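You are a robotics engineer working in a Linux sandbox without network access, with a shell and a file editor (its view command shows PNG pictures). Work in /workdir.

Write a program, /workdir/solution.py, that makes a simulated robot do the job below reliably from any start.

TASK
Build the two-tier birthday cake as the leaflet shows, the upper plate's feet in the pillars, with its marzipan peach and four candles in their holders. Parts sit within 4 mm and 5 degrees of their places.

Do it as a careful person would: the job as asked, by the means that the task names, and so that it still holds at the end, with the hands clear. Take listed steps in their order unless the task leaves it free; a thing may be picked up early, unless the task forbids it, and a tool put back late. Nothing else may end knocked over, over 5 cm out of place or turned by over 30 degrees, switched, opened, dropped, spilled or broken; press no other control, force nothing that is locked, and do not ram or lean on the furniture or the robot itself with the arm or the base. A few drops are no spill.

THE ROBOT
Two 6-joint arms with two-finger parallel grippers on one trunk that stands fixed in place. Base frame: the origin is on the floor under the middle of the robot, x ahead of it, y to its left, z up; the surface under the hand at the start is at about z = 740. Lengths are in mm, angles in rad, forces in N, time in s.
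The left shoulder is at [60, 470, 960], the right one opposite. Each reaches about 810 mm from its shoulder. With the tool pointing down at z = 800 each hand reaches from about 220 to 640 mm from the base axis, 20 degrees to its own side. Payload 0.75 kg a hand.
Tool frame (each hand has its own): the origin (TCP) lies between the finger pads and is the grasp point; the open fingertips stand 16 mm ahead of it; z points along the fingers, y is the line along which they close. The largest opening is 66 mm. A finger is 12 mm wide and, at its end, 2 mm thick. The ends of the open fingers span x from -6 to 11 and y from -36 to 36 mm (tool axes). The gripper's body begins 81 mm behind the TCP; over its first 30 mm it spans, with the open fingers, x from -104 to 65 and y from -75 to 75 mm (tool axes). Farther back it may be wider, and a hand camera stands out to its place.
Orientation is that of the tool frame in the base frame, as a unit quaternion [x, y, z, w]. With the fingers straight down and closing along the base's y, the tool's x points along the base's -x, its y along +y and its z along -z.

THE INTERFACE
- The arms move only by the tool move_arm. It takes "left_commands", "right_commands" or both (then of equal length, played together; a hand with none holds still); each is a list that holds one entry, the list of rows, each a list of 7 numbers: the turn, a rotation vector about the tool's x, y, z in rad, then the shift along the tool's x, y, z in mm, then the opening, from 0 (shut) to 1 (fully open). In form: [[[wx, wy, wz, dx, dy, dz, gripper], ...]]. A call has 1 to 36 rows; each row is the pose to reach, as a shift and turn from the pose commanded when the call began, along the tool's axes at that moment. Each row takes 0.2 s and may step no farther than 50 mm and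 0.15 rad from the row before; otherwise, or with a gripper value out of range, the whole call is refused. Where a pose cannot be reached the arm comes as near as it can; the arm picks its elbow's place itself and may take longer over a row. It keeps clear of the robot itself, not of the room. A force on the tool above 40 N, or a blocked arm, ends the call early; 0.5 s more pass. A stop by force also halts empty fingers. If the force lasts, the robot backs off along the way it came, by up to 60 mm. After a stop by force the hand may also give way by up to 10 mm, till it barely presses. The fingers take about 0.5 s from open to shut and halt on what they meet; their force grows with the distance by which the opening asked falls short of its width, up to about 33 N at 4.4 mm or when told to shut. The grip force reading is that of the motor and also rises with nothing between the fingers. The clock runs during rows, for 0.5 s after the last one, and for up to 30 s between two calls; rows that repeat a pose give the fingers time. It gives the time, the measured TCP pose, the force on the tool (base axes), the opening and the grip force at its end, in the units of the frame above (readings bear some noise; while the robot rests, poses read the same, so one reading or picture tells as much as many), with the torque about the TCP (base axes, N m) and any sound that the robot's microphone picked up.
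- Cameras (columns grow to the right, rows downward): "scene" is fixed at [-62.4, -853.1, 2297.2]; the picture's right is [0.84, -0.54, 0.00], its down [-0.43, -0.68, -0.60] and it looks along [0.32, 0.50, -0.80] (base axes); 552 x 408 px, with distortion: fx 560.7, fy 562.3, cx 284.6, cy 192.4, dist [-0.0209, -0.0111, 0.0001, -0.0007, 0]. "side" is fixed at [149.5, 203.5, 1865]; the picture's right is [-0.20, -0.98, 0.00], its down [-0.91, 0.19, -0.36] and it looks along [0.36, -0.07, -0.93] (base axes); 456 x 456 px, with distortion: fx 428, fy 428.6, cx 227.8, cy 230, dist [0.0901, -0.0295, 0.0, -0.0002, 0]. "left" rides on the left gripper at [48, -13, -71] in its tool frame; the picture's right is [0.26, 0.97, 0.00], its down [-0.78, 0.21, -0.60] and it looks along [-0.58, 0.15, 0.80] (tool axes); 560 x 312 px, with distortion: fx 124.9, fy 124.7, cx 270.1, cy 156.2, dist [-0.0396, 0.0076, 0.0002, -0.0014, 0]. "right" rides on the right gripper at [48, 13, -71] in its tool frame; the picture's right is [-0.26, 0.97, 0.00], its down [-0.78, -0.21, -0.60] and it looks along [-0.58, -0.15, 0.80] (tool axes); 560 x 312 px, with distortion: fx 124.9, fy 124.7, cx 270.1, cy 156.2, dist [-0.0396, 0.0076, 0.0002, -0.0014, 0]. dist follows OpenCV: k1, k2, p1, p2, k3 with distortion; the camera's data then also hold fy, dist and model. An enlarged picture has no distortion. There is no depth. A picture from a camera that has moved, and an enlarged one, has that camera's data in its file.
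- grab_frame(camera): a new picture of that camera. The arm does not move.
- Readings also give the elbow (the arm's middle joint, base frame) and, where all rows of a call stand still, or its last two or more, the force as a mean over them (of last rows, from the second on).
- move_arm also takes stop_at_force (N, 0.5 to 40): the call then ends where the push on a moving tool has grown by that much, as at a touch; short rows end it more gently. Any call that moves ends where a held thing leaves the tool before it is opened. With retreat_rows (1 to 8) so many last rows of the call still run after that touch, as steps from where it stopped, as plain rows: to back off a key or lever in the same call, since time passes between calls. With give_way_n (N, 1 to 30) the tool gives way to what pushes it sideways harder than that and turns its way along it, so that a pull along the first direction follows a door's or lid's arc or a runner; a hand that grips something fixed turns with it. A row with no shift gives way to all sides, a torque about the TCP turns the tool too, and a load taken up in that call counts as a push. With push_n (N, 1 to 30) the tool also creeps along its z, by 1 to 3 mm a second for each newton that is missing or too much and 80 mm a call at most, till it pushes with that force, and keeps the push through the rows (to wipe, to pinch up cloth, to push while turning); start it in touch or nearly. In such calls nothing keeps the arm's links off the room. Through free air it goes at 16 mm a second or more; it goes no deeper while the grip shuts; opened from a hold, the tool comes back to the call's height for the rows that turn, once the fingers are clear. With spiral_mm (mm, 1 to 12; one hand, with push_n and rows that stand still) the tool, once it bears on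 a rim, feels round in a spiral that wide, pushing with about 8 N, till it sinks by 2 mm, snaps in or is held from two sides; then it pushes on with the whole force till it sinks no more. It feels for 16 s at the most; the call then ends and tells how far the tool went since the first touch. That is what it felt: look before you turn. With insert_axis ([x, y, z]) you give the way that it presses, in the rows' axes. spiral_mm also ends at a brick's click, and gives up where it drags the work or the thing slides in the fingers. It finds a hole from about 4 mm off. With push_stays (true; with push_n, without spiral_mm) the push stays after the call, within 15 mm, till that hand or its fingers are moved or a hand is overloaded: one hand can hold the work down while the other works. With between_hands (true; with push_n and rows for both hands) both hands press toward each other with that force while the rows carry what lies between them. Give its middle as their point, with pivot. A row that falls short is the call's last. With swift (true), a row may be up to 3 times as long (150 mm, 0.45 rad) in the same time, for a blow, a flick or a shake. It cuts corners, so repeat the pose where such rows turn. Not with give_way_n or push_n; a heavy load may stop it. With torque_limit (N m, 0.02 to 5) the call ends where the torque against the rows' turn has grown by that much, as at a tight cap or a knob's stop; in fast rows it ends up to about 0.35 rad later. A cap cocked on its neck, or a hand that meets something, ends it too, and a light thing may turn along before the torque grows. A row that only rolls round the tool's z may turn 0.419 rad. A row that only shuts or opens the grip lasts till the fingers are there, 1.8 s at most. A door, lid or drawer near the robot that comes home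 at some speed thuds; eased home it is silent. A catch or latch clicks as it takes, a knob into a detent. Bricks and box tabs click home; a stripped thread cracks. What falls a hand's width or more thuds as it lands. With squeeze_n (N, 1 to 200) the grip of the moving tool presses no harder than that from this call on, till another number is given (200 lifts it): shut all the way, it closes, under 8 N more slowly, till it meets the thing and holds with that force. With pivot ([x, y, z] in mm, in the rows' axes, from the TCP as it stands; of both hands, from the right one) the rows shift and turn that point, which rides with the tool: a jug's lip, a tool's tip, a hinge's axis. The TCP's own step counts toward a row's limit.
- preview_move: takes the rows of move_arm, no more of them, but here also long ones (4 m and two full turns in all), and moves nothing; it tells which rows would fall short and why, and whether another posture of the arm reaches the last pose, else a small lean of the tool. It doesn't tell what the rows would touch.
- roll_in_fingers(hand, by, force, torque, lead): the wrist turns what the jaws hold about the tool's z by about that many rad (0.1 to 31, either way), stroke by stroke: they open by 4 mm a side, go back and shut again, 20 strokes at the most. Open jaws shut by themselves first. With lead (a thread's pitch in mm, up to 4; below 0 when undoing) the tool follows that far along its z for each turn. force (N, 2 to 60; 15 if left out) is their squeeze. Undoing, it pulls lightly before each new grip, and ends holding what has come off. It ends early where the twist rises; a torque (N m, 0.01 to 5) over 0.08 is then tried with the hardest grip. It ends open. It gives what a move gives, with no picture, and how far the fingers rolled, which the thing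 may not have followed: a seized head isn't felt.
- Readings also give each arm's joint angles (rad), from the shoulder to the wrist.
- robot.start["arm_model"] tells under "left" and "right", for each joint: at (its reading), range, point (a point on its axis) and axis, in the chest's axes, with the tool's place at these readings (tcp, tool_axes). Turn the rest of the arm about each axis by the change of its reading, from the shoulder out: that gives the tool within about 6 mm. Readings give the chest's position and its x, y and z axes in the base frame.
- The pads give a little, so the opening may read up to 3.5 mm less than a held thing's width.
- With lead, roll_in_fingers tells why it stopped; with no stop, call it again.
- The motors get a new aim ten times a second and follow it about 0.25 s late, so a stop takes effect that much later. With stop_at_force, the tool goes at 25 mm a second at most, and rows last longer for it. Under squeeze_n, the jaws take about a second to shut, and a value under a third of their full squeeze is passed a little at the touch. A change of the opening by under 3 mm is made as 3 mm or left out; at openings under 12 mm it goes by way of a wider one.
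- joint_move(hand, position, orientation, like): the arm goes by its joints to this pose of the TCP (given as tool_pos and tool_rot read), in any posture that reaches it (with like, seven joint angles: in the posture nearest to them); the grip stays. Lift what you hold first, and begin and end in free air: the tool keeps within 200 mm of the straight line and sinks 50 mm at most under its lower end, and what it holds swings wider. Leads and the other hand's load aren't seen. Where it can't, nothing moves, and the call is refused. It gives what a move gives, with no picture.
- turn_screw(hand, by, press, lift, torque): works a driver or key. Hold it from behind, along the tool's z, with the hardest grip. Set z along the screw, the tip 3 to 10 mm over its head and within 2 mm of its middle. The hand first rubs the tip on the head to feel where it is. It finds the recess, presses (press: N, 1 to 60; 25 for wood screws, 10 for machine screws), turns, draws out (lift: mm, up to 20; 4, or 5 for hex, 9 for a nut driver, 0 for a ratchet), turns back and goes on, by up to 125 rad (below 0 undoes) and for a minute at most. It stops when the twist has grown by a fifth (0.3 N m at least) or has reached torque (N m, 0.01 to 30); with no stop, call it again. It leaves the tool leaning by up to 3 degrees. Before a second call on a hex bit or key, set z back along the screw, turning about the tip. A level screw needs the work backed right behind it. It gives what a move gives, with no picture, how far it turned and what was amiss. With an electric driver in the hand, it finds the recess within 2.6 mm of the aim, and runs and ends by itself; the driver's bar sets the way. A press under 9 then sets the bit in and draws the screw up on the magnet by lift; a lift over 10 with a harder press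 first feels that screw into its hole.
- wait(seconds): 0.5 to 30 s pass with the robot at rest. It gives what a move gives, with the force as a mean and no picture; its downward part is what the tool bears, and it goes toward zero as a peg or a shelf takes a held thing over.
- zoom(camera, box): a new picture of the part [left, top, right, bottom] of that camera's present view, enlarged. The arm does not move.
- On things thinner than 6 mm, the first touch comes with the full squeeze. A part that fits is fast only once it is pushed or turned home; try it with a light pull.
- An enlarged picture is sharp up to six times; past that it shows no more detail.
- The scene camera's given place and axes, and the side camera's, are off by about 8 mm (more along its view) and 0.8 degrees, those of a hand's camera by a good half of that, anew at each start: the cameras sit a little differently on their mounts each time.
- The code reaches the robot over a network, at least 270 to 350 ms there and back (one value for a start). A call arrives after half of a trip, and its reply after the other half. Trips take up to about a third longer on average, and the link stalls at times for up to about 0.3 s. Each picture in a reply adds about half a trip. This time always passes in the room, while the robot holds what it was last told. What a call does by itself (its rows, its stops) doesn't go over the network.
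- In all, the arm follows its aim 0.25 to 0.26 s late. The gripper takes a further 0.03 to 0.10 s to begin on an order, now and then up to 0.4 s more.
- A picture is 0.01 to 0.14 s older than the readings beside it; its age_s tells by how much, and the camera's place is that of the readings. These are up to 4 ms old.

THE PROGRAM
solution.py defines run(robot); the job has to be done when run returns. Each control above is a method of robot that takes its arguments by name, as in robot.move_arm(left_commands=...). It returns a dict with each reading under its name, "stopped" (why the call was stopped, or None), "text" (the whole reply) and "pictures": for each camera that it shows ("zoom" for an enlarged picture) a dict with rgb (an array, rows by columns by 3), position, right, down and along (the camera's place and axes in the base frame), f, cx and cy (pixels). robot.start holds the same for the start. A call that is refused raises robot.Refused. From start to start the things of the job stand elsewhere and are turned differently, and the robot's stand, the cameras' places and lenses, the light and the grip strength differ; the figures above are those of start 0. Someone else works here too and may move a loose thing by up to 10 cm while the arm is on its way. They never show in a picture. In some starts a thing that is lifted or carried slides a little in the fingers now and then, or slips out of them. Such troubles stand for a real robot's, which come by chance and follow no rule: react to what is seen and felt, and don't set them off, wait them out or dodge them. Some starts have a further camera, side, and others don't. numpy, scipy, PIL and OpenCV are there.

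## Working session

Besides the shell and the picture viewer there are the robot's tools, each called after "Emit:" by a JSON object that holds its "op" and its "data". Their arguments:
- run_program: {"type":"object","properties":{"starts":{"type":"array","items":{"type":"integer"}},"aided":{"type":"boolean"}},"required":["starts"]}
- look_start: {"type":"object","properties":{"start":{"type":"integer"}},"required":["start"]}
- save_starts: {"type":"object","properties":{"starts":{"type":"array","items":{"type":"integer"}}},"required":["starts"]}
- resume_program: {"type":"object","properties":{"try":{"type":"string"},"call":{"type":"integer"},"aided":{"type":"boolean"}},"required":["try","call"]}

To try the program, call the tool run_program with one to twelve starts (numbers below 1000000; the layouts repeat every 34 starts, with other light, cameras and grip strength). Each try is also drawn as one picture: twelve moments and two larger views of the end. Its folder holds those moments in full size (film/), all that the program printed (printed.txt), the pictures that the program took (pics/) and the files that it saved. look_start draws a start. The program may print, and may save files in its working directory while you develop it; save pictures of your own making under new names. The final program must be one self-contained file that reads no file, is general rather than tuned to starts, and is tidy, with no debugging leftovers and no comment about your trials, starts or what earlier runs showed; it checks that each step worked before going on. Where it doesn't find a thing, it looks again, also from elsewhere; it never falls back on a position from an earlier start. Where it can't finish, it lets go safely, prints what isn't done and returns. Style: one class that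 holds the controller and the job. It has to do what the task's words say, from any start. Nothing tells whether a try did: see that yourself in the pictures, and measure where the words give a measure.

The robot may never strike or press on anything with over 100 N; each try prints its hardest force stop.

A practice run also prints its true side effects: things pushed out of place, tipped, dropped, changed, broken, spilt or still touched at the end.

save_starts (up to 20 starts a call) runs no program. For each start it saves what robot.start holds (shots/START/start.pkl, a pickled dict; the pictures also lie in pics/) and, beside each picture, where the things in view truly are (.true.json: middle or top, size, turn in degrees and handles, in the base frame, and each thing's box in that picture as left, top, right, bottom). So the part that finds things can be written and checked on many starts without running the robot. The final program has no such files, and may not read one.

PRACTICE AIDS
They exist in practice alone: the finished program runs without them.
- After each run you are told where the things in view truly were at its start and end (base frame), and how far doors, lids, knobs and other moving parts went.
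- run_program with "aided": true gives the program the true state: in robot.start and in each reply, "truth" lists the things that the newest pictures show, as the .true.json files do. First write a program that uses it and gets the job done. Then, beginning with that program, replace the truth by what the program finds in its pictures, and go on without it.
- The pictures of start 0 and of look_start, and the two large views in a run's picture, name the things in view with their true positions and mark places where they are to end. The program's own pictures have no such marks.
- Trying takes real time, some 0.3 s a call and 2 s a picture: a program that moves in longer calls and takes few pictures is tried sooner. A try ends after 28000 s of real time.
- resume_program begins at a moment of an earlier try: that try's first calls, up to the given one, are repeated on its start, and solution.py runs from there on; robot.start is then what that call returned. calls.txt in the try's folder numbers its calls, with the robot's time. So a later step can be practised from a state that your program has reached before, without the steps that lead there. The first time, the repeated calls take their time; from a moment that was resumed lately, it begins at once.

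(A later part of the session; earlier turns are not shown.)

```bash
cd /workdir; cat src/50_survey.py
```

```text
    # ------------------------------------------------------------ finding things

    def sweep(self):
        """Yields views of the whole table from the hands' cameras, from new places each time."""
        for arm in self.arms.values():
            self.park(self.other(arm))
            for x, y in ((380, 400), (620, 400), (620, 130), (380, 130)):
                point = np.array([x, -arm.side * y, TABLE])
                self.vantage(arm, point, 100, (300, 400), (0.95, 1.5))
                yield self.look(arm.name, point, 190)

    def spot(self, name, shape, views, top, headings=(0.0,)):
        """Where on the table the outline of a thing agrees best with the views, and how well."""
        x, y, heading = grid(np.arange(280, 860, 14.0), np.arange(-550, 620, 14.0), headings)
        frames = pose(turn(2, heading), np.c_[x, y, np.full(len(x), top)])
        for solid in self.solids("table", "unknown", "riser", name, *self.parts):
            frames = frames[distance_from(solid, frames[:, :3, 3] * [1, 1, 0] + (TABLE + 46) * UP) > 10]
        shares = np.zeros(len(frames))
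        for view in views:
            seen = np.flatnonzero(in_picture(view, project(view, frames[:, :3, 3])))
            for batch in (seen[k:k + 500] for k in range(0, len(seen), 500)):
                shares[batch] += agreement(shape[::len(shape) // 40 | 1], view, frames[batch], 12.0).clip(0) ** 2
        frame, shares = fit_outline(shape, views, frames[np.argsort(-shares)[:30]], [10, 10, 0, 0, 0, 0.1], finest=2.0)
        return frame, shares.max()

    def find_cake(self, name):
        """Looks for a cake with one camera after the other, till its pattern of holes is seen."""
        fixed = (self.look(camera, np.array([530.0, 200.0, TABLE]), 450)
                 for camera in self.lenses if camera not in self.arms)
        for view in itertools.chain(fixed, self.sweep(), self.sweep()):
            guess = self.spot(name, OUTLINES[name], [view], HOLES[name].top)[0]
            seen = sight(self.look(view.camera, guess[:3, 3], HOLES[name].size + 25), name, guess, slack=0.12)
            if seen:
                self.places[name] = seen.pose
                return
        raise RuntimeError(f"the {name} is nowhere to be seen")

    def calibrate(self):
        """Learns the errors of both arms from many views of the cakes' holes."""
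        sightings = []
        for arm in self.arms.values():
            self.park(self.other(arm))
            names = ["large cake"] * 11
            if arm is self.nearest_arm(self.places["small cake"][:3, 3]):
                names += ["small cake"] * 4
            used = [self.joints(arm)]

            def sameness(q, lines, lengths):
                return -norm((q[:, None] - used) * [3, 3, 2, 0.7, 1, 0.5]).min(axis=1).clip(0, 1.5)

            for name in names:
                known = sum(seen.view.camera == arm.name and seen.name == name for seen in sightings)
                guess, size = self.places[name], HOLES[name].size
                self.vantage(arm, guess[:3, 3], size, (170 if known else 260, 340), (0.6, 1.5), sameness)
                used.append(self.joints(arm))
                view = self.look(arm.name, guess[:3, 3], size + (10 if known > 2 else 30 if known else 70))
                seen = sight(view, name, guess, slack=0.08 if known > 2 else 0.22)
                if seen:
                    sightings.append(seen)
                    if known < 3:
                        self.adjust(sightings)
            if sum(seen.view.camera == arm.name for seen in sightings) < 7:
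                raise RuntimeError(f"the {arm.name} camera saw the cakes too seldom")
        if self.adjust(sightings) > 1.5:
            raise RuntimeError("the views of the cakes do not agree")

    def adjust(self, sightings):
        """Fits the errors of the arms and the places of the cakes to sightings of holes. Returns the misfit."""
        arms, names = list(self.arms.values()), sorted({seen.name for seen in sightings})
        spreads = [ARM_SPREAD] * 2 + [np.array([100.0, 100.0, 1.0])] * len(names)
        cuts, spread = np.cumsum([len(part) for part in spreads])[:-1], np.concatenate(spreads)

        def unpack(x):
            values = np.split(x * spread, cuts)
            return values[:2], {name: nudged(self.places[name], np.r_[value[:2], 0, 0, 0, value[2]])
                                for name, value in zip(names, values[2:])}

        def misfit(x):
            values, places = unpack(x)
            misses = [x]
            for arm, errors in zip(arms, values):
                own = [seen for seen in sightings if seen.view.camera == arm.name]
                frames = self.camera_pose(arm.name, np.reshape([seen.view.joints for seen in own], (-1, 6)), errors)
                for seen, frame in zip(own, frames):
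                    holes = outward(places[seen.name], HOLES[seen.name].points[seen.index])
                    miss = (project(seen.view, holes, frame) - seen.pixels).ravel()
                    miss /= 0.3 + 0.15 * scale_at(seen.view, seen.pose[:3, 3])
                    misses.append(miss / (1 + np.mean(miss ** 2) / 4) ** 0.25)
            return np.concatenate(misses)

        first = np.concatenate([arm.errors for arm in arms] + [np.zeros(3 * len(names))])
        result = least_squares(misfit, first / spread, method="lm", ftol=1e-5)
        values, places = unpack(result.x)
        self.places.update(places)
        for arm, errors in zip(arms, values):
            arm.errors = errors
        return np.sqrt(np.mean(result.fun[len(spread):] ** 2))


    def survey(self):
        """Calibrates the arms and finds out what stands on the table."""
        for arm in self.arms.values():
            self.park(arm)
        for name in HOLES:
            self.find_cake(name)
        self.calibrate()
        self.places["room"] = pose(np.eye(3), self.places["large cake"][:3, 3])
        self.places["riser"] = self.places["small cake"]
        views = list(self.sweep())
        self.places["leaflet"] = self.spot("leaflet", OUTLINES["leaflet"], views, TABLE, np.linspace(-0.6, 0.6, 13))[0]
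        for name, block in BLOCKS.items():
            shape = np.vstack([OUTLINES[name], standing(OUTLINES[block.kind], block.places)[::3]])
            guess = self.spot(name, shape, views, block.top, HEADINGS[::2])[0]
            views += next(self.close_views(guess[:3, 3], 100))
            self.places[name], shares = fit_outline(shape, views[-2:], guess, [8, 8, 0, 0, 0, 0.05], finest=1.0)
            if shares.max() < 0.35:
                raise RuntimeError(f"the {name} was not found")
            for part, place in zip(self.of_kind(block.kind), block.places):
                part.pose, part.sure = self.places[name] @ pose(np.eye(3), place), True
        del self.places["unknown"]
        for kind in PARTS:
            self.search(kind, views)

    def of_kind(self, kind):
        return [part for part in self.parts if part.kind == kind]

    def close_views(self, point, size):
        """Yields two, three and four close views of a point, which may be moved meanwhile, each from another side."""
        arm, views = self.nearest_arm(point), []

        def sameness(q, lines, lengths):
            return lengths / 250 + sum(2 * np.clip(1 - angle_between(lines, point - view.pose[:3, 3]), 0, 1)
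                                       for view in views)

        self.park(self.other(arm))
        for _ in range(4):
            self.vantage(arm, point, size, (100 + size, 280 + size), (0.5, 1.45 if len(views) < 2 else 1.0), sameness)
            views.append(self.look(arm.name, point, size + 10))
            if len(views) > 1:
                yield views

    def blots(self, kind, views):
        """Yields the places where the views show something of a part's colour and size, the likeliest first."""
        model, cell = PARTS[kind], 2.5
        x, y = np.meshgrid(np.arange(200, 850, cell), self.places["room"][1, 3] + np.arange(-680, 590, cell))
        points = np.dstack([x, y, np.full(x.shape, TABLE)])
        for solid in self.solids("table", "stand", "room", "leaflet", *self.parts):
            over = distance_from(solid, points * [1, 1, 0] + solid.pose[2, 3] * UP) < 0
            points[over, 2] = points[over, 2].clip(solid.pose[2, 3] + solid.half[-1])
        points += model.rest[1] * UP
        body, around = (cv2.getStructuringElement(cv2.MORPH_ELLIPSE, (int(size / cell) | 1,) * 2)
                        for size in (model.girth, 45))
        found = []
        for view in views:
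            image = np.nan_to_num(tint(model.paint, colours_at(view, points)), nan=20.0).clip(0)
            image = cv2.morphologyEx(cv2.morphologyEx(image, cv2.MORPH_TOPHAT, around), cv2.MORPH_OPEN, body)
            image = cv2.GaussianBlur(np.where(image < 8, image, 0), (0, 0), model.girth / cell / 2)
            peaks = (image == ndimage.maximum_filter(image, 7)) & (image > 0.25)
            found += zip(image[peaks], points[peaks], itertools.repeat(view))
        for _, point, view in sorted(found, key=lambda blot: -blot[0]):
            beam = np.linspace(point, view.pose[:3, 3], 150)
            if all(distance_from(solid, beam).min() > 2.5 for solid in self.solids()):
                yield point

    def search(self, kind, views):
        """Finds the missing parts of a kind, by a close look at whatever resembles them in the views."""
        tried = []
        for point in self.blots(kind, views):
            missing = [part for part in self.of_kind(kind) if part.pose is None]
            if not missing or len(tried) >= 8:
                return
            if all(norm(point - old) > 15 for old in tried):
                tried.append(point)
                missing[0].pose, missing[0].sure = pose(np.eye(3), point - PARTS[kind].middle * UP), False
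                self.study(missing[0])

    def match(self, part, views, frames, shift, tilt):
        """Fits the outline of a part, as far as it does not stick in something, to the views."""
        shape = OUTLINES[part.kind]
        if np.ndim(frames) == 2:
            points = outward(frames, shape[:, :3])
            shape = shape[np.min([distance_from(solid, points) for solid in self.solids("table", part)], axis=0) > -1.5]
        return fit_outline(shape, views, frames, [shift] * 3 + [tilt] * 3, PARTS[part.kind].middle,
                           keep_range=len(views) == 1)

    def guesses(self, part, views):
        """Poses of a part, turned every way, about the places near it where the views agree on its colour."""
        model = PARTS[part.kind]
        points = middle_of(part) + self.random.normal(size=(30000, 3)) * [18, 18, 12]
        values = np.array([np.nan_to_num(tint(model.paint, colours_at(view, points))) for view in views])
        values = np.sort(values - np.median(values, axis=1, keepdims=True).clip(0), axis=0)[-2].clip(0.02, 1.5)
        values *= np.min([distance_from(solid, points) for solid in self.solids(part)], axis=0) > 0.6 * model.girth
        middles = self.random.choice(points, 1500, p=values ** 4 / np.sum(values ** 4))
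        axes = unit(self.random.normal(size=(1500, 3)) * np.repeat([[1, 1, 1], [1, 1, 0.05], [1, 1, 9]], [600, 700, 200], 0))
        return pose(upright(axes), middles - model.middle * axes)

    def study(self, part):
        """Finds out exactly how a part lies. One that is not there counts as missing."""
        model, point = PARTS[part.kind], middle_of(part)
        others = [hull for other in self.of_kind(part.kind)
                  if other is not part and other.pose is not None and other.sure for hull in hulls(other)]
        for views in self.close_views(point, 20 + np.ptp(model.ends) / 2):
            views = [blanked(view, others) for view in views]
            frame, shares = max((self.match(part, views, frames, 3.0, 0.2)
                                 for frames in (part.pose, self.guesses(part, views))), key=lambda fit: fit[1].sum())
            if np.sort(shares)[-2] > (0.5 if model.paint == WHITE else 0.56 - 0.06 * len(views)):
                self.settle(part, frame)
                return
            if shares.max() < 0.25:
                break
            point[:] = outward(frame, model.middle * UP)
        part.pose = part.seat = None

    def settle(self, part, frame):
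        """Notes where a part was seen, and the seat that it rests in, if any."""
        part.pose, part.sure, part.seat = frame, True, None
        for index in self.free_seats(part.kind):
            if norm(middle_of(part) - outward(self.seat(part.kind, index), PARTS[part.kind].middle * UP)) < 2.5:
                part.seat = index

    def confirm(self, part, index, views):
        """Checks by the views, or else by closer ones, where a part is that should be in a seat."""
        frame, shares = self.match(part, views, self.seat(part.kind, index), 1.5, 0.0)
        self.settle(part, frame)
        if shares.max() < 0.3 or part.seat is None:
            self.study(part)

    def seated_on(self, name):
        return [part for part in self.parts if part.seat is not None and PARTS[part.kind].cake == name]

    def cake_outline(self, name):
        """A cake's empty holes and what stands in the others."""
        model, seated = HOLES[name], self.seated_on(name)
        places = np.reshape([PARTS[part.kind].seats[part.seat] for part in seated], (-1, 3))
        shape = [standing(OUTLINES[part.kind], [place])[::3] for part, place in zip(seated, places)]
        shape += [rim(DARK, hole, model.radius, 20) for hole in model.points if np.all(norm(places - hole) > 10)]
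        return np.vstack(shape)

    def track(self, name, views, guesses=None):
        """Follows a cake that may have slid a little, with all that it carries. From guesses it is found afresh."""
        old, stacked, shape = self.places[name], self.stacked(), self.cake_outline(name)
        if guesses is None:
            new, shares = fit_outline(shape, views, old, [4, 4, 0, 0, 0, 0.04])
        else:
            shape = np.vstack([shape, OUTLINES["plate"]]) if name == "small cake" else shape
            new, shares = fit_outline(shape, views, guesses, [4, 4, 3, 0, 0, 0.04])
        if shares.max() < 0.3:
            raise RuntimeError(f"the {name} is not where it was")
        change = new @ np.linalg.inv(old)
        for moved in HOLES if stacked and abs(new[2, 3] - old[2, 3]) < 2 else [name]:
            self.places[moved] = change @ self.places[moved]
            for part in self.seated_on(moved):
                part.pose = change @ part.pose

    def inspect(self, name):
        """Looks again where a cake stands and whether its parts are in their seats."""
        old = self.places[name]
        turns = pose(turn(2, np.linspace(-0.75, 0.75, 21)), np.zeros(3))
        views = next(self.close_views(old[:3, 3], 80))
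        try:
            self.track(name, views, old @ turns)
        except RuntimeError:
            place = self.spot(name, OUTLINES[name], next(self.close_views(old[:3, 3], 150)), old[2, 3])[0][:3, 3]
            views = next(self.close_views(place, 120))
            self.track(name, views, pose(old[:3, :3], place) @ turns)
        for part in self.seated_on(name):
            self.confirm(part, part.seat, views)
        for part in self.parts:
            for index in self.free_seats(part.kind):
                if part.pose is None and PARTS[part.kind].cake == name:
                    frame, shares = self.match(part, views, self.seat(part.kind, index), 1.5, 0.0)
                    if shares.mean() > 0.45:
                        self.settle(part, frame)
```

```bash
cd /workdir; cat src/60_parts.py src/70_plate.py src/80_job.py
```

```text
    # ------------------------------------------------------------ planning

    def seat(self, kind, index):
        """The pose in which a part rests in one of its seats."""
        model = PARTS[kind]
        return pose(np.eye(3), outward(self.places[model.cake], model.seats[index]))

    def free_seats(self, kind):
        """The empty seats for a kind of part, those first that the others would be in the way of."""
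        free = set(range(len(PARTS[kind].seats))) - {part.seat for part in self.of_kind(kind)}
        shoulder = self.nearest_arm(self.places["large cake"][:3, 3]).shoulder
        return sorted(free, key=lambda index: -norm(self.seat(kind, index)[:3, 3] - shoulder))

    def holds_for(self, kind, index):
        """All ways for an arm to hold a part, each rated by how well it serves at the seat."""
        model = PARTS[kind]
        frame, ways = shifted(self.seat(kind, index), model.drop * UP), []
        for arm, grip in itertools.product(self.arms.values(), model.grips):
            way = grasps(*grip)
            scores = rate(arm, frame @ way.tools, way.width, model.spare, self.solids("table"))[0]
            way.arm, way.at_seat = arm, scores.max(axis=1)
            ways.append(way)
        return ways

    def best_take(self, part, frame, ways, enough):
        """The best way to take a part that lies like that. Its worth is over 2 if it also serves at the seat."""
        best = Record(worth=-np.inf, part=part)
        floor = min(TABLE - 2.5, outward(frame, PARTS[part.kind].middle * UP)[2] - 4.5)
        for way in ways:
            scores, postures = rate(way.arm, frame @ way.tools, way.width, SPARE, self.solids("table", part), floor)
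            use = np.where(way.at_seat >= enough, 2.5 + way.at_seat + way.liking, way.for_table)
            worth = np.where(scores >= 0, scores + use[:, None], -np.inf)
            choice = np.unravel_index(worth.argmax(), worth.shape)
            if worth[choice] > best.worth:
                best = Record(worth=worth[choice], part=part, arm=way.arm, width=way.width, bite=way.bite,
                              tool=way.tools[choice], postures=postures[choice])
        return best

    def best_put(self, arm, frame):
        """How well the arm can bring its load to a pose, turned about its axis at will, and in which postures."""
        tools = frame @ pose(turn(2, HEADINGS), np.zeros(3)) @ np.linalg.inv(arm.load.pose)
        scores, postures = rate(arm, tools, arm.load.width, PARTS[arm.load.kind].spare, self.solids("table"))
        return scores.max(), postures[scores.argmax()]

    # ------------------------------------------------------------ handling parts

    def fill(self, kind):
        """Seats all parts of a kind. One that can't be taken as its seat needs it is first laid down another way."""
        for index in self.free_seats(kind):
            for attempt in range(5):
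                ways = self.holds_for(kind, index)
                enough = max(way.at_seat.max(initial=0) for way in ways) * 0.75 ** (attempt + 1)
                arm = self.fetch(kind, ways, enough)
                score, postures = self.best_put(arm, shifted(self.seat(kind, index), PARTS[kind].drop * UP))
                if score >= 0.6 * enough:
                    self.insert(arm, index, postures)
                    break
                self.lay_down(arm, ways, enough)
            else:
                raise RuntimeError(f"no hand can bring a {kind} to its seat")

    def fetch(self, kind, ways, enough):
        """Picks up a loose part of a kind: one on the cake, else the handiest. Returns the arm that holds it."""
        for part in self.parts:
            if part.pose is not None and not part.sure:
                self.study(part)
        if any(part.pose is None for part in self.of_kind(kind)):
            self.search(kind, list(self.sweep()))
        takes = [self.best_take(part, part.pose, ways, enough) for part in self.of_kind(kind)
                 if part.pose is not None and part.seat is None]
        take = max(takes, key=lambda option: option.worth + 9 * (middle_of(option.part)[2] > TABLE + 120), default=None)
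        if take is None or take.worth == -np.inf:
            raise RuntimeError(f"no {kind} is within reach")
        self.pick(take)
        return take.arm

    def pick(self, take):
        arm, part, model = take.arm, take.part, PARTS[take.part.kind]
        self.park(self.other(arm))
        self.grip(arm, take.width + SPARE)
        self.travel(arm, take.postures[BEHIND])
        part.sure = False
        view = self.look(arm.name, middle_of(part), 20 + np.ptp(model.ends) / 5)
        frame, shares = self.match(part, [view], part.pose, 3.0, 0.0)
        if shares[0] < 0.24 or norm((frame - part.pose)[:3, 3]) > (7 if shares[0] > 0.45 else 4):
            raise RuntimeError(f"the {part.kind} does not lie as it did")
        part.pose = frame
        arm.way_out = self.tool(arm)
        self.glide(arm, part.pose @ take.tool, within=0.9)
        self.grip(arm, 0, model.force)
        if not -4 < self.gap(arm) - take.width < 3:
            raise RuntimeError(f"the {arm.name} hand missed the {part.kind}")
        tool = self.tool(arm)
        arm.load = Record(kind=part.kind, part=part, width=take.width, bite=take.bite,
                          pose=between_pads(np.linalg.inv(tool) @ part.pose, model.middle))
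        part.pose, part.seat, arm.way_out = None, None, shifted(tool, LIFT * UP)
        self.withdraw(arm)

    def withdraw(self, arm):
        """Leaves a narrow place by the way that was noted on coming there."""
        goal, arm.way_out = arm.way_out, None
        self.glide(arm, goal)

    def release(self, arm, *spares):
        """Lets go of a part, opening by so much in turn, and draws the fingers back from it."""
        load, tool = arm.load, self.tool(arm)
        load.part.pose, load.part.sure, arm.load = tool @ load.pose, False, None
        for spare in spares:
            self.grip(arm, load.width + spare)
        arm.way_out = backed(tool, STANDOFF)
        self.withdraw(arm)

    def lay_down(self, arm, ways=(), enough=0.0):
        """Lays the load on a free spot of the table, if possible so that it can be taken from there to its seat."""
        load, model = arm.load, PARTS[arm.load.kind]
        height = TABLE + max(model.rest[1], load.bite) + 1
        spots = np.c_[self.random.uniform([250, -350], [600, 450], (400, 2)), np.full(400, height)]
        room = np.min([distance_from(solid, spots) for solid in self.solids("table")], axis=0)
        spots = spots[np.argsort(np.abs(spots[:, 1]) / 10 - room.clip(0, 60 + np.ptp(model.ends) / 2))[:40]]
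        options = []
        for spot, heading in zip(spots, 2.4 * np.arange(len(spots))):
            axes = turn(2, heading) @ turn(1, model.rest[0])
            frame = pose(axes, spot - model.middle * axes[:, 2])
            score, postures = self.best_put(arm, frame)
            if score >= 0:
                options.append((score / 2 + max(self.best_take(load.part, frame, ways, enough).worth, 0), postures))
            if sum(worth > 4 for worth, _ in options) >= 2:
                break
        if not options:
            raise RuntimeError(f"there is no place to lay the {load.kind} down")
        postures = max(options, key=lambda option: option[0])[1]
        self.park(self.other(arm))
        self.travel(arm, postures[ABOVE])
        arm.way_out = self.tool(arm)
        self.glide(arm, tool_pose(arm, postures[THERE]), within=1.5)
        self.glide(arm, shifted(self.tool(arm), -4 * UP), learn=False)
        self.relax(arm)
        self.release(arm, 3, 20)

    def watch(self, arm, postures, point, size, slopes):
        """Brings the other hand's camera to where it sees the arm at work at a point, from the side."""
        own = self.camera_pose(arm.name, postures[THERE])[:3, 3]
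        others = self.neighbour(self.other(arm))
        others += [solid for q in postures for solid in arm_solids(arm, q, self.gap(arm))]

        def sameness(q, lines, lengths):
            return lengths / 200 + 1.5 * np.cos(bearing(lines) - bearing(point - own)) ** 2

        self.grip(self.other(arm), WIDEST)
        self.vantage(self.other(arm), point, size, (100 + size, 400 + size), slopes, sameness, others)

    def both_views(self, point, margin):
        return [self.look(name, point, margin) for name in self.arms]

    def sight_load(self, arm, play):
        """Sees with both cameras how a part sits in the hand. Returns the views."""
        load, tool = arm.load, self.tool(arm)
        ends = PARTS[load.kind].ends
        views = self.both_views(outward(tool @ load.pose, (np.mean(ends) - 5) * UP), np.ptp(ends) / 2 + 12)
        frame, shares = self.match(load.part, views, tool @ load.pose, play, 0.05 * play)
        if shares.min() < 0.12 or shares.mean() < 0.25:
            raise RuntimeError(f"the {load.kind} can't be made out in the hand")
        load.pose = np.linalg.inv(tool) @ frame
        return views

    def insert(self, arm, index, postures):
        """Puts the load into a seat, guided by both cameras."""
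        load, part, model = arm.load, arm.load.part, PARTS[arm.load.kind]
        top, size = self.places[model.cake][:3, 3], HOLES[model.cake].size
        self.travel(arm, postures[ABOVE])
        self.watch(arm, postures, self.seat(load.kind, index)[:3, 3] + 20 * UP, size, (0.45, 0.8))
        self.track(model.cake, [self.look(self.other(arm).name, top, size)])
        seat = self.seat(load.kind, index)[:3, 3]

        def over_seat(height):
            frame = self.tool(arm) @ load.pose
            return pose(swing(frame[:3, 2], UP) @ frame[:3, :3], seat + height * UP) @ np.linalg.inv(load.pose)

        arm.way_out = self.tool(arm)
        self.glide(arm, over_seat(model.depth + 16))
        for play in (3.0, 1.2):
            self.sight_load(arm, play)
            self.glide(arm, over_seat(model.depth + 4), within=0.5)
        for height in np.linspace(model.depth - 4, model.drop, int((model.depth - model.drop) / 12) + 2):
            self.glide(arm, over_seat(height), learn=False)
            reached = (self.tool(arm) @ load.pose)[2, 3] - seat[2]
            if reached > height + 3.5:
                break
        if reached > model.depth - 4:
            raise RuntimeError(f"the {load.kind} does not go into its seat")
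        self.release(arm, model.spare)
        self.confirm(part, index, self.both_views(seat + model.middle * UP, np.ptp(model.ends) / 2 + 8))
        if part.seat != index:
            raise RuntimeError(f"the {part.kind} is not home in its seat")

    # ------------------------------------------------------------ the upper tier

    def on_pillars(self):
        """The pose of the small cake when its feet are in the pillars."""
        tops = [outward(part.pose, PARTS["pillar"].ends[1] * UP) for part in self.of_kind("pillar")]
        return pose(self.places["large cake"][:3, :3], np.mean(tops, axis=0) + (TIER - 1) * UP)

    def stacked(self):
        if self.free_seats("pillar"):
            return False
        miss = difference(self.on_pillars(), self.places["small cake"])
        return norm(miss[:2]) < 4 and abs(miss[2]) < 2.5 and abs(wrap(miss[5], np.pi / 2)) < 0.07

    def on_riser(self):
        return self.places["small cake"][2, 3] < HOLES["small cake"].top + 20

    def stack(self):
        """Sets the plate on the pillars. Its rim can't be pinched without harm to the cake, so one finger goes under
        it, between two feet, and the other rests lightly on the cake."""
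        if self.stacked():
            return
        if self.on_riser():
            self.inspect("large cake")
        for _ in range(5):
            self.inspect("small cake")
            if self.stacked() or self.free_seats("pillar"):
                break
            arm = self.nearest_arm(self.places["small cake"][:3, 3])
            way = self.plate_way(arm)
            if way.twist:
                self.turn_plate(arm, way)
            else:
                self.lift_plate(arm, way)
                self.lower_plate(arm)
        if not self.stacked():
            raise RuntimeError("the plate does not rest in the pillars")

    def plate_way(self, arm):
        """The best side from which to take the plate, and the twist that first gets its feet out of the way."""
        cake, goal = self.places["small cake"], self.on_pillars()
        solids = self.solids("table", "small cake", "riser", *self.of_kind("pillar"))

        def worth(sides, hand, stages):
            q = posture(arm, sides[:, None] @ np.array([under_plate(hand, *stage) for stage in stages]), -1)
            easy = ease(arm, q).min(axis=1)
            room = clearance(arm, np.nan_to_num(q).reshape(-1, 6), hand_beads(WIDEST), solids)
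            room = room.reshape(len(q), -1).min(axis=1)
            return np.where(easy > 0, np.minimum(room / 15, 1) + np.minimum(easy, 0.3), -9.0)

        ways = []
        for hand in (1, -1):
            sides = pose(turn(2, HEADINGS), cake[:3, 3])
            stages = [(31, -7, 9, WIDEST), (90, -7, 9, WIDEST), (90, LIFT, 9, WIDEST), (31, 160, 0, CLASP)]
            for side, at_start in zip(sides, worth(sides, hand, stages)):
                askew = wrap(bearing(side[:3, 0]) - bearing(cake[:3, 0]) + 0.05 * hand, np.pi / 2)
                twist = askew if abs(askew) > 0.22 else 0.0
                ends = goal @ pose(turn(2, askew - twist - 0.05 * hand + np.arange(4) * np.pi / 2), np.zeros(3))
                at_end = worth(ends, hand, [(40, 0, 0, CLASP), (90, 0, 0, CLASP), (15, 75, 0, CLASP)])
                if min(at_start, at_end.max()) > 0 and (self.on_riser() or not twist):
                    ways.append(Record(hand=hand, side=side, twist=twist, end=ends[at_end.argmax()],
                                       worth=at_start + at_end.max() - 0.6 * bool(twist) - 0.3 * abs(askew)))
        if not ways:
            raise RuntimeError("there is no room to take the plate")
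        return max(ways, key=lambda way: way.worth)

    def come_to_plate(self, arm, side, hand):
        self.grip(arm, WIDEST, GENTLE)
        self.travel(arm, posture(arm, side @ under_plate(hand, 90, LIFT, 9, WIDEST), -1))
        arm.way_out = side @ under_plate(hand, 90, -7, 9, WIDEST)
        self.glide(arm, arm.way_out, within=1.2)

    def turn_plate(self, arm, way):
        """Turns the plate on its riser by pushing a foot aside with the lower finger."""
        aside = -np.sign(way.twist) * way.side[:3, 1]
        first, last = (shifted(way.side, aside * by) for by in (60 * np.sin(np.pi / 4 - abs(way.twist)) - 23, 26))
        self.come_to_plate(arm, first, way.hand)
        for side, reach in ((first, 37), (last, 37), (shifted(last, -10 * aside), 37)):
            self.glide(arm, side @ under_plate(way.hand, reach, -7, 9, WIDEST))
        arm.way_out = side @ under_plate(way.hand, 90, -7, 9, WIDEST)
        self.withdraw(arm)

    def clasp_plate(self, arm, side, hand, reach):
        """Slides the lower finger under the plate and shuts the hand till the upper one bears on the cake."""
        self.glide(arm, side @ under_plate(hand, reach + 1, -7, 8, arm.opening), within=1.2)
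        for height, opening in ((-5, 56), (-3, 50)):
            self.glide(arm, side @ under_plate(hand, reach, height, 6.5, arm.opening), learn=False)
            self.relax(arm)
            self.grip(arm, opening, GENTLE)
        self.grip(arm, CLASP, GENTLE)

    def sight_plate(self, camera, guess, spread):
        """The pose of the small cake as its plate shows it."""
        view = self.look(camera, outward(guess, -TIER * UP), 85)
        frame, shares = fit_outline(OUTLINES["plate"], [view], guess, spread, -TIER)
        if shares[0] < 0.15:
            raise RuntimeError("the plate is not where it should be")
        return frame

    def lift_plate(self, arm, way):
        """Takes the plate and carries it over the pillars. Where the riser keeps the finger from the plate's middle,
        the plate is first drawn part way off it."""
        cake, side, hand = self.places["small cake"], way.side, way.hand
        self.come_to_plate(arm, side, hand)
        for _ in range(4):
            reach = max(14, 31 - inward(side, self.places["riser"][:3, 3])[0] if self.on_riser() else 0)
            self.clasp_plate(arm, side, hand, reach)
            if reach < 18:
                break
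            for farther in np.linspace(0, reach - 8, 4)[1:]:
                self.glide(arm, side @ under_plate(hand, reach + farther, 2, 7, CLASP), learn=False)
            self.relax(arm)
            self.grip(arm, 62, GENTLE)
            cake = self.sight_plate(arm.name, shifted(cake, (14 - reach) * side[:3, 0]), [4, 4, 0.2, 0, 0, 0.02])
            self.places["small cake"], side = cake, pose(side[:3, :3], cake[:3, 3])
        else:
            raise RuntimeError("the plate does not follow the fingers")
        held = np.linalg.inv(side @ under_plate(hand, reach + 2, 1.5, 0, CLASP)) @ cake
        arm.load, arm.way_out = Record(kind="small cake", pose=held, width=CLASP), None
        for height, slope in ((8, 3), (12, 1), (20, 0), (way.end[2, 3] + 75 - cake[2, 3], 0)):
            self.glide(arm, side @ under_plate(hand, reach, height, slope, CLASP), stride=50)
        self.glide(arm, way.end @ under_plate(hand, reach + 2, 75, 0, CLASP), stride=60)

    def lower_plate(self, arm):
        """Brings the feet down into the pillars, guided by the other hand's camera, and takes the fingers away."""
        goal, load = self.on_pillars(), arm.load
        askew = bearing((self.tool(arm) @ load.pose)[:3, 0]) - bearing(goal[:3, 0])
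        goal = goal @ pose(turn(2, askew - wrap(askew, np.pi / 2)), np.zeros(3))
        tools = shifted(goal, np.outer([0, 35], UP)) @ np.linalg.inv(load.pose)
        self.watch(arm, posture(arm, np.vstack([tools, backed(tools, 75)]), -1), goal[:3, 3] - 20 * UP, 75, (0.6, 0.9))
        self.glide(arm, tools[1], stride=25)
        for height, play in ((17, 4.0), (12, 2.0)):
            tool = self.tool(arm)
            frame = self.sight_plate(self.other(arm).name, tool @ load.pose, play * np.repeat([1, 0.02], 3))
            load.pose = np.linalg.inv(tool) @ frame
            self.glide(arm, shifted(goal, height * UP) @ np.linalg.inv(load.pose), within=0.7)
        for height in (7, 3, -1.5):
            self.glide(arm, shifted(goal, height * UP) @ np.linalg.inv(load.pose), learn=False)
        self.places["small cake"], arm.load = goal, None
        self.relax(arm)
        self.grip(arm, 62, GENTLE)
        arm.way_out = backed(self.tool(arm), 75)
        self.withdraw(arm)

    # ------------------------------------------------------------ the job

    def let_go(self):
        """Frees both hands and takes them out of narrow places."""
        for arm in self.arms.values():
            self.relax(arm)
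            if arm.load and not self.holds(arm):
                arm.load = None
            if not arm.load and arm.opening < WIDEST:
                self.grip(arm, min(self.gap(arm) + SPARE, WIDEST))
            if arm.way_out is not None:
                self.withdraw(arm)
        for arm in self.arms.values():
            if arm.load:
                (self.lay_down if arm.load.kind in PARTS else self.lower_plate)(arm)

    def work(self):
        """Does what is left of the leaflet's steps, in their order."""
        self.let_go()
        if "unknown" in self.places:
            self.survey()
        else:
            self.inspect("large cake" if self.on_riser() else "small cake")
        self.fill("pillar")
        self.stack()
        for kind in ("peach", "holder", "candle"):
            self.fill(kind)
        self.inspect("small cake")

    def undone(self):
        left = [f"{len(self.free_seats(kind))} x {kind}" for kind in PARTS if self.free_seats(kind)]
        return left if self.stacked() else left + ["the upper tier"]

    def build(self):
        for _ in range(25):
            self.attempt(self.work)
            if not self.undone():
                break
        self.attempt(self.let_go)
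        for arm in self.arms.values():
            self.attempt(self.park, arm)
        print("Not in place: " + ", ".join(self.undone()) if self.undone() else "The cake is built.")

    @staticmethod
    def attempt(step, *arguments):
        try:
            step(*arguments)
        except RuntimeError as setback:
            print(f"Setback: {setback}.")


def run(robot):
    CakeBuilder(robot).build()
```

```bash
cd /workdir; cat dev.py; cat off.py; cat sim.py; cat truth.py; cat fits.py; cat show.py; cat pv.py; nproc; free -g
```

```text
import sys,pickle,time,traceback,copy,os
from cake import *
import cake
np.set_printoptions(precision=2,suppress=True,linewidth=200)
R=np.radians
def fmt(F,mid=0): return f"{outward(F,mid*UP).round(1).tolist()} t{np.degrees(angle_between(F[:3,2],UP)):.1f}@{np.degrees(bearing(F[:3,2])):.0f}"
class Count:
    def __init__(s,r,n=0): s.r=r;s.n=n;s.start=r.start;s.Refused=r.Refused
    def __getattr__(s,k):
        def f(**a):
            s.n+=1;r=getattr(s.r,k)(**a)
            if r.get('stopped'): print(f'  #{s.n} STOP',r['stopped'][:110])
            for w in ('thud','click','crack','sound'):
                if w in r['text']: print(f'  #{s.n} SOUND',[l for l in r['text'].split('\n') if w in l][0][:100]);break
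            if 'truth' in r: s.truth=r['truth']
            return r
        return f
class Dev(CakeBuilder):
    def __init__(s,robot,run=None):
        if run:
            s.__dict__.update(pickle.load(open(f'/workdir/runs/{run}','rb')));s.robot=Count(robot,s.calls);s.views=[];s.reading=robot.start;s.t0=time.time();s.fits=[];return
        s.t0=time.time();s.views=[];s.tag='';s.fits=[]
        super().__init__(Count(robot))
        s.L,s.R=s.arms['left'],s.arms['right']
    def p(s,*a): print(f'#{getattr(getattr(s,"robot",0),"n",0)} v{len(s.views)}',*a,flush=True)
    def look(s,*a,**k):
        v=super().look(*a,**k);f=sys._getframe(1)
        while f.f_code.co_name in('both_views','close_views','<listcomp>'): f=f.f_back
        v.id=len(s.views);w=copy.copy(v);w.rgb=v.rgb.round().astype(np.uint8);w.logs=None;w.tag=s.tag or f.f_code.co_name;w.tools={n:s.tool(a) for n,a in s.arms.items()};w.gaps={n:s.gap(a) for n,a in s.arms.items()};s.views.append(w)
        return v
    def adjust(s,S):
        s.mis=super().adjust(S);s.nS=len(S);return s.mis
    def calibrate(s):
        try: super().calibrate()
        finally: s.p('calibrated',s.nS,round(s.mis,2),[s.places[n][:2,3] for n in HOLES])
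    def match(s,part,views,frames,*a,**k):
        F,sh=super().match(part,views,frames,*a,**k);m=PARTS[part.kind].middle;f=sys._getframe(1)
        while f.f_code.co_name[0]=='<': f=f.f_back
        s.fits.append((part.kind,[v.id for v in views],F,frames if np.ndim(frames)==2 else None,f.f_code.co_name))
        s.p(f' f{len(s.fits)-1}',f.f_code.co_name,part.kind,fmt(F,m),sh,'d',(outward(F,m*UP)-outward(frames,m*UP)).round(1) if np.ndim(frames)==2 else 'global');return F,sh
    def track(s,n,*a):
        o=s.places[n]
        try: return super().track(n,*a)
        finally: s.p(' track',n,difference(s.places[n],o)[[0,1,2,5]]*[1,1,1,57.3],last[0])
    def pick(s,t):
        T=t.part.pose@t.tool
        s.p('PICK',t.part.kind,t.arm.name,fmt(t.part.pose,PARTS[t.part.kind].middle),f'worth {t.worth:.2f} w{t.width} slope {np.degrees(np.arcsin(-T[2,2])):.0f} inpart {np.degrees(np.arcsin(-t.tool[2,2])):.0f} head {np.degrees(bearing(T[:3,2])):.0f} camup {t.tool[2,0]>0}')
        try: super().pick(t)
        finally: s.p(' gap',s.gap(t.arm),s.reading[t.arm.name+'_grip_force'])
    def insert(s,arm,index,Q):
        T=tool_pose(arm,Q[0]);s.p('INSERT',arm.load.kind,index,f'head {np.degrees(bearing(T[:3,2])):.0f}',s.seat(arm.load.kind,index)[:3,3],Q[0])
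        super().insert(arm,index,Q);s.mark()
    def release(s,arm,*a):
        s.p(' release',fmt(s.tool(arm)@arm.load.pose));super().release(arm,*a)
    def glide(s,arm,goal,*a,**k):
        super().glide(arm,goal,*a,**k)
        if k.get('learn')==False or k.get('within',9)<1: s.p('  at',(s.tool(arm)-goal)[:3,3].round(1),np.degrees(norm(difference(goal,s.tool(arm))[3:])).round(1))
    def send(s,arm,c,n=3):
        if n==2: s.p('  split')
        try: super().send(arm,c,n)
        except RuntimeError:
            q=s.joints(arm);P=links(arm,np.linspace(q,c,21))[2][:,:3,3];u=unit(P[-1]-P[0])
            s.p('REFUSED',arm.name,q,'->',c,P[0],P[-1],'sink',round(min(P[0,2],P[-1,2])-P[:,2].min()),'off',round(norm(np.cross(P-P[0],u)).max()),'other',s.joints(s.other(arm)));raise
    def mark(s):
        s.calls=s.robot.n;pickle.dump({k:v for k,v in s.__dict__.items() if k not in('robot','views','fits')},open(f'm{s.calls}.pkl','wb'));s.p('MARK',round(time.time()-s.t0),'s cpu',round(time.process_time()))
    def save(s,name='state.pkl'):
        s.calls=s.robot.n;pickle.dump({k:v for k,v in s.__dict__.items() if k!='robot'},open(name,'wb'))
    def survey(s):
        super().survey();s.p('surveyed',{n:s.places[n][:2,3].round(1).tolist() for n in (*BLOCKS,'leaflet')});s.mark()
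    def plate_way(s,arm):
        w=super().plate_way(arm);s.p('PLATE',w.hand,f'head {np.degrees(bearing(w.side[:3,0])):.0f}->{np.degrees(bearing(w.end[:3,0])):.0f} twist {np.degrees(w.twist):.0f} worth {w.worth:.2f}',w.side[:3,3]);return w
    def clasp_plate(s,arm,side,h,r):
        super().clasp_plate(arm,side,h,r);s.p(' clasp reach',round(r,1),s.gap(arm),s.reading[arm.name+'_grip_force'])
    def sight_plate(s,cam,g,sp):
        F=super().sight_plate(cam,g,sp);s.fits.append(('small cake',[len(s.views)-1],F,None,'plate'));s.p(f' f{len(s.fits)-1} plate',fmt(F,-49),'in tool',inward(s.tool(s.L),outward(F,-49*UP)),difference(F,g)*[1,1,1,57,57,57],last[0]);return F
    def stack(s):
        w=s.stacked();super().stack()
        if not w: s.mark()
    budget=1
    def attempt(s,step,*a):
        try: step(*a)
        except RuntimeError as e:
            s.p('SETBACK',e,[f.name for f in traceback.extract_tb(e.__traceback__) if 'dev.py' not in f.filename][1:]);s.budget-=1
            if s.budget<=0: raise SystemExit
    def go(s,f=None):
        try: (f or s.build)()
        except SystemExit: pass
        except Exception: print(traceback.format_exc()[-900:])
        s.mark();s.save()
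last=[0];_fit=cake.fit_outline
def _spy(*a,**k):
    r=_fit(*a,**k);last[0]=r[1];return r
cake.fit_outline=_spy
def quiet():
    "everything goes to log.txt; only the last lines are printed"
    import atexit
    sys.stdout=open('log.txt','w')
def tail():
    sys.stdout.flush();sys.stdout=sys.__stdout__
from dev import *
from mont import mont
import glob
def load(run):
    d=pickle.load(open(glob.glob(f'/workdir/runs/{run}/state.pkl')[0],'rb'))
    s=Dev.__new__(Dev);s.__dict__.update(d)
    for v in s.views: v.rgb=v.rgb.astype(np.float32);v.logs=np.log(v.rgb+12)
    return s
def planeview(v,O,U,V,ur,vr,k,step,gamma=1):
    a,b=np.meshgrid(np.arange(*ur,1/k),np.arange(*vr,1/k))
    uv=project(v,O+a[...,None]*U+b[...,None]*V).astype(np.float32)
    im=cv2.remap((255*(v.rgb[:,:,::-1]/255)**gamma).astype(np.uint8),uv[...,0],uv[...,1],cv2.INTER_CUBIC)
    for x in range(int(np.ceil(ur[0]/step))*step,ur[1],step): c=int(round((x-ur[0])*k));im[::5,c]=(0,255,255);cv2.putText(im,str(x),(c,im.shape[0]-3),0,.35,(0,255,255))
    for y in range(int(np.ceil(vr[0]/step))*step,vr[1],step): r=int(round((y-vr[0])*k));im[r,::5]=(0,255,255);cv2.putText(im,str(y),(0,r),0,.35,(0,255,255))
    return im

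def draw(v,shape,F,im=None,col=(255,0,255)):
    im=v.rgb[:,:,::-1].astype(np.uint8).copy() if im is None else im
    got=[];old=cv2.remap
    def spy(a,m,*r,**k): got.append(m);return old(a,m,*r,**k)
    cv2.remap=spy;agreement(shape,v,F[None],0);cv2.remap=old
    for p in got[0][0]:
        if np.abs(p).max()<2000: cv2.circle(im,tuple(int(x) for x in (p*16).round()),16,col,-1,cv2.LINE_AA,4)
    return im

def mark(name):
    s=Dev.__new__(Dev);s.__dict__.update(pickle.load(open(f'/workdir/runs/{name}.pkl','rb')));s.views=[];s.fits=[];return s
from off import *
from truth import truth
def world(k):
    T=truth(k);P={'table':pose(np.eye(3),[0,0,740]),'stand':pose(np.eye(3),[0,0,740])}
    g=lambda n:[t for t in T if t['name']==n]
    for n,z in (('large cake',822),('small cake',833),('pillar block',780),('candle block',766)):
        if g(n): t=g(n)[0];P[n]=pose(turn(2,R(t['yaw'])),[*t['centre'][:2],z])
    if 'pillar block' not in P: P['pillar block']=pose(turn(2,R(g('cake pillar')[0]['yaw'])),[*np.mean([t['centre'][:2] for t in g('cake pillar')],0),780])
    if 'candle block' not in P:
        C=g('birthday candle');A=turn(2,R(C[0]['yaw']));P['candle block']=pose(A,np.r_[np.mean([t['centre'][:2] for t in C],0),766]+A@[20.5,-25,0])
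    P['room']=pose(np.eye(3),P['large cake'][:3,3])
    return P,T
import json,glob,numpy as np
def truth(s):
    th={}
    for f in glob.glob(f'/workdir/shots/{s%34}/pics/*.true.json'):
        for t in json.load(open(f))['things']: th[(t['name'],tuple(t['centre']))]=t
    return list(th.values())
from off import *
s=load(sys.argv[1]);ims=[];lab=[]
for i in sys.argv[4:]:
    kind,ids,F,F0,tag=s.fits[int(i)]
    for j in ids:
        sh=OUTLINES[kind] if kind in PARTS else np.vstack([OUTLINES['plate']]+[rim(DARK,h,3.9,12) for h in HOLES[kind].points])
        im=draw(s.views[j],sh,F);c=int(np.clip(project(s.views[j],F[:3,3])[0],180,380))
        ims.append(im[:,c-180:c+180]);lab.append(f'f{i} v{j} {tag} {s.views[j].camera}')
mont(ims,int(sys.argv[2]),h=int(sys.argv[3]),labels=lab)
from off import *
s=load(sys.argv[1] if 'start' in sys.argv[1] else sys.argv[1]+'_*');tags=sys.argv[4:]
V=[(i,v) for i,v in enumerate(s.views) if (v.tag in tags or str(i) in tags or (not tags and v.tag!='cal'))]
mont([v.rgb[:,:,::-1].astype(np.uint8).copy() for i,v in V],int(sys.argv[2]),h=int(sys.argv[3]),labels=[f'{i} {v.tag} {v.camera}' for i,v in V])
from off import *
s=load(sys.argv[1]);ims=[];lab=[]
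for i in map(int,sys.argv[2:]):
  kind,ids,F=s.fits[i][:3];e=PARTS[kind].ends;k=min(9,600/(e[1]-e[0]+20))
  for j in ids:
    v=s.views[j];U=unit(np.cross(F[:3,2],F[:3,3]-v.pose[:3,3]));d=F[:3,3]-v.pose[:3,3];w=10 if kind=='candle' else 15
    ims.append(planeview(v,F[:3,3],U,-F[:3,2],(-w,w),(-e[1]-10,-e[0]+10),k,5,.6));lab.append(f'f{i} {v.camera}');print(i,v.camera,round(norm(d)),np.degrees(bearing(d)).round(),np.degrees(np.arcsin(-unit(d)[2])).round(),'offaxis',np.degrees(angle_between(d,v.pose[:3,2])).round())
mont(ims,len(ims),h=600,labels=lab)
2
               total        used        free      shared  buff/cache   available
Mem:               3           0           3           0           0           3
Swap:              0           0           0
```

```bash
cd /workdir; ls runs/040_start10; grep -v 'split\|   at ' runs/040_start10/log.txt | cut -c1-190 | tail -60
```

```text
calls.txt
film
film.png
log.txt
m229.pkl
m288.pkl
m345.pkl
m401.pkl
m456.pkl
m580.pkl
m613.pkl
pics
printed.txt
solution.py
state.pkl
#261 v55  track large cake [0.78 0.16 0.   0.12] [0.69]
#265 v57  f13 sight_load pillar [573.4, 39.5, 934.1] t1.1@-117 [0.82 0.63] d [-0.4 -0.7  1.9]
#270 v59  f14 sight_load pillar [573.7, 40.1, 918.6] t0.3@-111 [0.82 0.61] d [0.6 0.1 0.8]
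#281 v59  release [573.2, 39.3, 861.9] t0.1@1
#288 v61  f15 confirm pillar [571.4, 39.1, 850.3] t0.0@0 [0.6  0.65] d [-1.7 -0.4  0.3]
#288 v61 MARK 655 s cpu 35
#288 v61 PICK pillar left [412.1, 242.9, 838.0] t0.0@0 worth 4.59 w16.0 slope 25 inpart 25 head 16 camup False
#298 v62  f16 pick pillar [411.9, 243.0, 837.5] t0.0@0 [0.47] d [-0.1  0.2 -0.5]
#308 v62  gap 16.1 26.0
#308 v62 INSERT pillar 0 head 18 [572.65 124.37 822.  ] [ 0.87  0.82  1.26 -1.31  1.03  1.93]
#317 v63  track large cake [-1.1   0.07  0.   -0.32] [0.69]
#320 v65  f17 sight_load pillar [571.5, 125.1, 930.7] t1.8@-93 [0.75 0.59] d [-1.2 -0.3 -1.2]
#327 v67  f18 sight_load pillar [572.1, 124.4, 919.2] t0.5@143 [0.69 0.57] d [0.2 0.4 1.4]
#338 v67  release [572.1, 124.7, 859.3] t0.2@-147
#345 v69  f19 confirm pillar [571.6, 124.1, 849.9] t0.0@0 [0.67 0.61] d [-0.2 -0.1 -0.1]
#345 v69 MARK 793 s cpu 40
#345 v69 PICK pillar left [413.6, 292.8, 838.0] t0.0@0 worth 4.59 w16.0 slope 25 inpart 25 head 70 camup False
#352 v70  f20 pick pillar [412.5, 293.0, 837.1] t0.0@0 [0.53] d [-1.1  0.2 -0.9]
#362 v70  gap 15.8 25.7
#362 v70 INSERT pillar 2 head -102 [486.87  39.42 822.  ] [ 0.48  0.83  1.24  1.3   1.12 -1.91]
#372 v71  track large cake [-0.04 -0.75  0.    0.24] [0.72]
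#376 v73  f21 sight_load pillar [487.8, 39.0, 928.5] t1.1@-89 [0.8  0.62] d [-0.6 -0.6 -1.7]
#382 v75  f22 sight_load pillar [487.3, 39.3, 920.3] t0.4@53 [0.79 0.63] d [0.4 0.8 2.9]
#394 v75  release [487.3, 38.2, 861.9] t0.2@-54
#401 v77  f23 confirm pillar [487.3, 39.1, 849.9] t0.0@0 [0.55 0.69] d [ 0.3  0.6 -0.1]
#401 v77 MARK 943 s cpu 45
#401 v77 PICK pillar left [363.6, 294.4, 838.0] t0.0@0 worth 4.59 w16.0 slope 25 inpart 25 head 46 camup False
#411 v78  f24 pick pillar [362.8, 295.0, 837.5] t0.0@0 [0.6] d [-0.8  0.6 -0.5]
#421 v78  gap 14.6 26.2
#421 v78 INSERT pillar 1 head -114 [486.72 123.35 822.  ] [ 0.33  0.84  1.2   1.16  1.42 -2.01]
#432 v79  track large cake [0.82 0.09 0.   0.18] [0.59]
#436 v81  f25 sight_load pillar [487.8, 123.1, 929.5] t2.0@-142 [0.72 0.61] d [-0.6 -0.9 -0.4]
#442 v83  f26 sight_load pillar [487.6, 123.2, 919.2] t0.2@-145 [0.77 0.6 ] d [-0.1 -0.1  0.9]
#449 v83  release [486.9, 123.2, 859.4] t0.2@23
#456 v85  f27 confirm pillar [486.0, 123.6, 850.0] t0.0@0 [0.55 0.64] d [-1.4  0.3  0. ]
#456 v85 MARK 1079 s cpu 49
#468 v87  track large cake [-1.49 -0.23 -0.23 -0.13] [0.69 0.67]
#468 v87  f28 confirm pillar [571.5, 38.4, 849.7] t0.0@0 [0.7 0.7] d [ 0.2 -0.2 -0.1]
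#468 v87  f29 confirm pillar [571.0, 124.3, 850.6] t0.0@0 [0.67 0.7 ] d [0.2 0.7 0.8]
#468 v87  f30 confirm pillar [486.7, 38.4, 849.1] t0.0@0 [0.66 0.66] d [ 0.4  0.  -0.6]
#468 v87  f31 confirm pillar [486.0, 124.2, 850.6] t0.0@0 [0.7 0.6] d [0.  1.1 0.8]
#476 v89  track small cake [-0.05 -0.1  -0.21  0.1 ] [0.64 0.87]
#476 v89 PLATE 1 head 24->-8 twist 0 worth 1.87 [514.39 448.78 832.79]
#500 v89  clasp reach 30.9 45.4 1.4
#509 v90  f32 plate [497.6, 441.9, 784.9] t0.0@0 in tool [  2.93 -20.4   50.51] [-1.3  -0.03  1.12  0.    0.    0.41] [0.31]
  #521 STOP stopped in row 3 (left hand): the held thing left the tool; the commanded pose is now the measured one
#522 v90  clasp reach 14 45.1 1.6
#546 v91  f33 plate [528.8, 81.2, 904.1] t3.2@41 in tool [  2.49 -25.97  30.92] [ 1.76  1.12 -2.05 -2.19  2.59 -1.01] [0.49]
#549 v92  f34 plate [529.6, 81.5, 888.6] t2.7@-130 in tool [  2.6  -25.4   31.69] [-0.72 -1.75  0.56  2.03 -1.7  -0.69] [0.49]
#580 v94  track small cake [-1.13 -0.81  0.14 -0.04] [0.59 0.71]
#580 v94 MARK 1385 s cpu 56
#580 v94 PICK peach right [655.7, -161.5, 753.8] t157.9@-98 worth 0.75 w26.0 slope 45 inpart -35 head 9 camup True
#590 v95  f35 pick peach [656.0, -163.1, 753.6] t157.9@-98 [0.57] d [ 0.3 -1.6 -0.1]
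#604 v95  gap 24.0 4.2
#604 v95 SETBACK there is no place to lay the peach down ['fill', 'lay_down']
#607 v95 SETBACK there is no place to lay the peach down ['let_go', 'lay_down']
#609 v95 SETBACK there is no place to lay the peach down ['let_go', 'lay_down']
#611 v95 SETBACK there is no place to lay the peach down ['let_go', 'lay_down']
#613 v95 SETBACK there is no place to lay the peach down ['let_go', 'lay_down']
#613 v95 MARK 1446 s cpu 59
```

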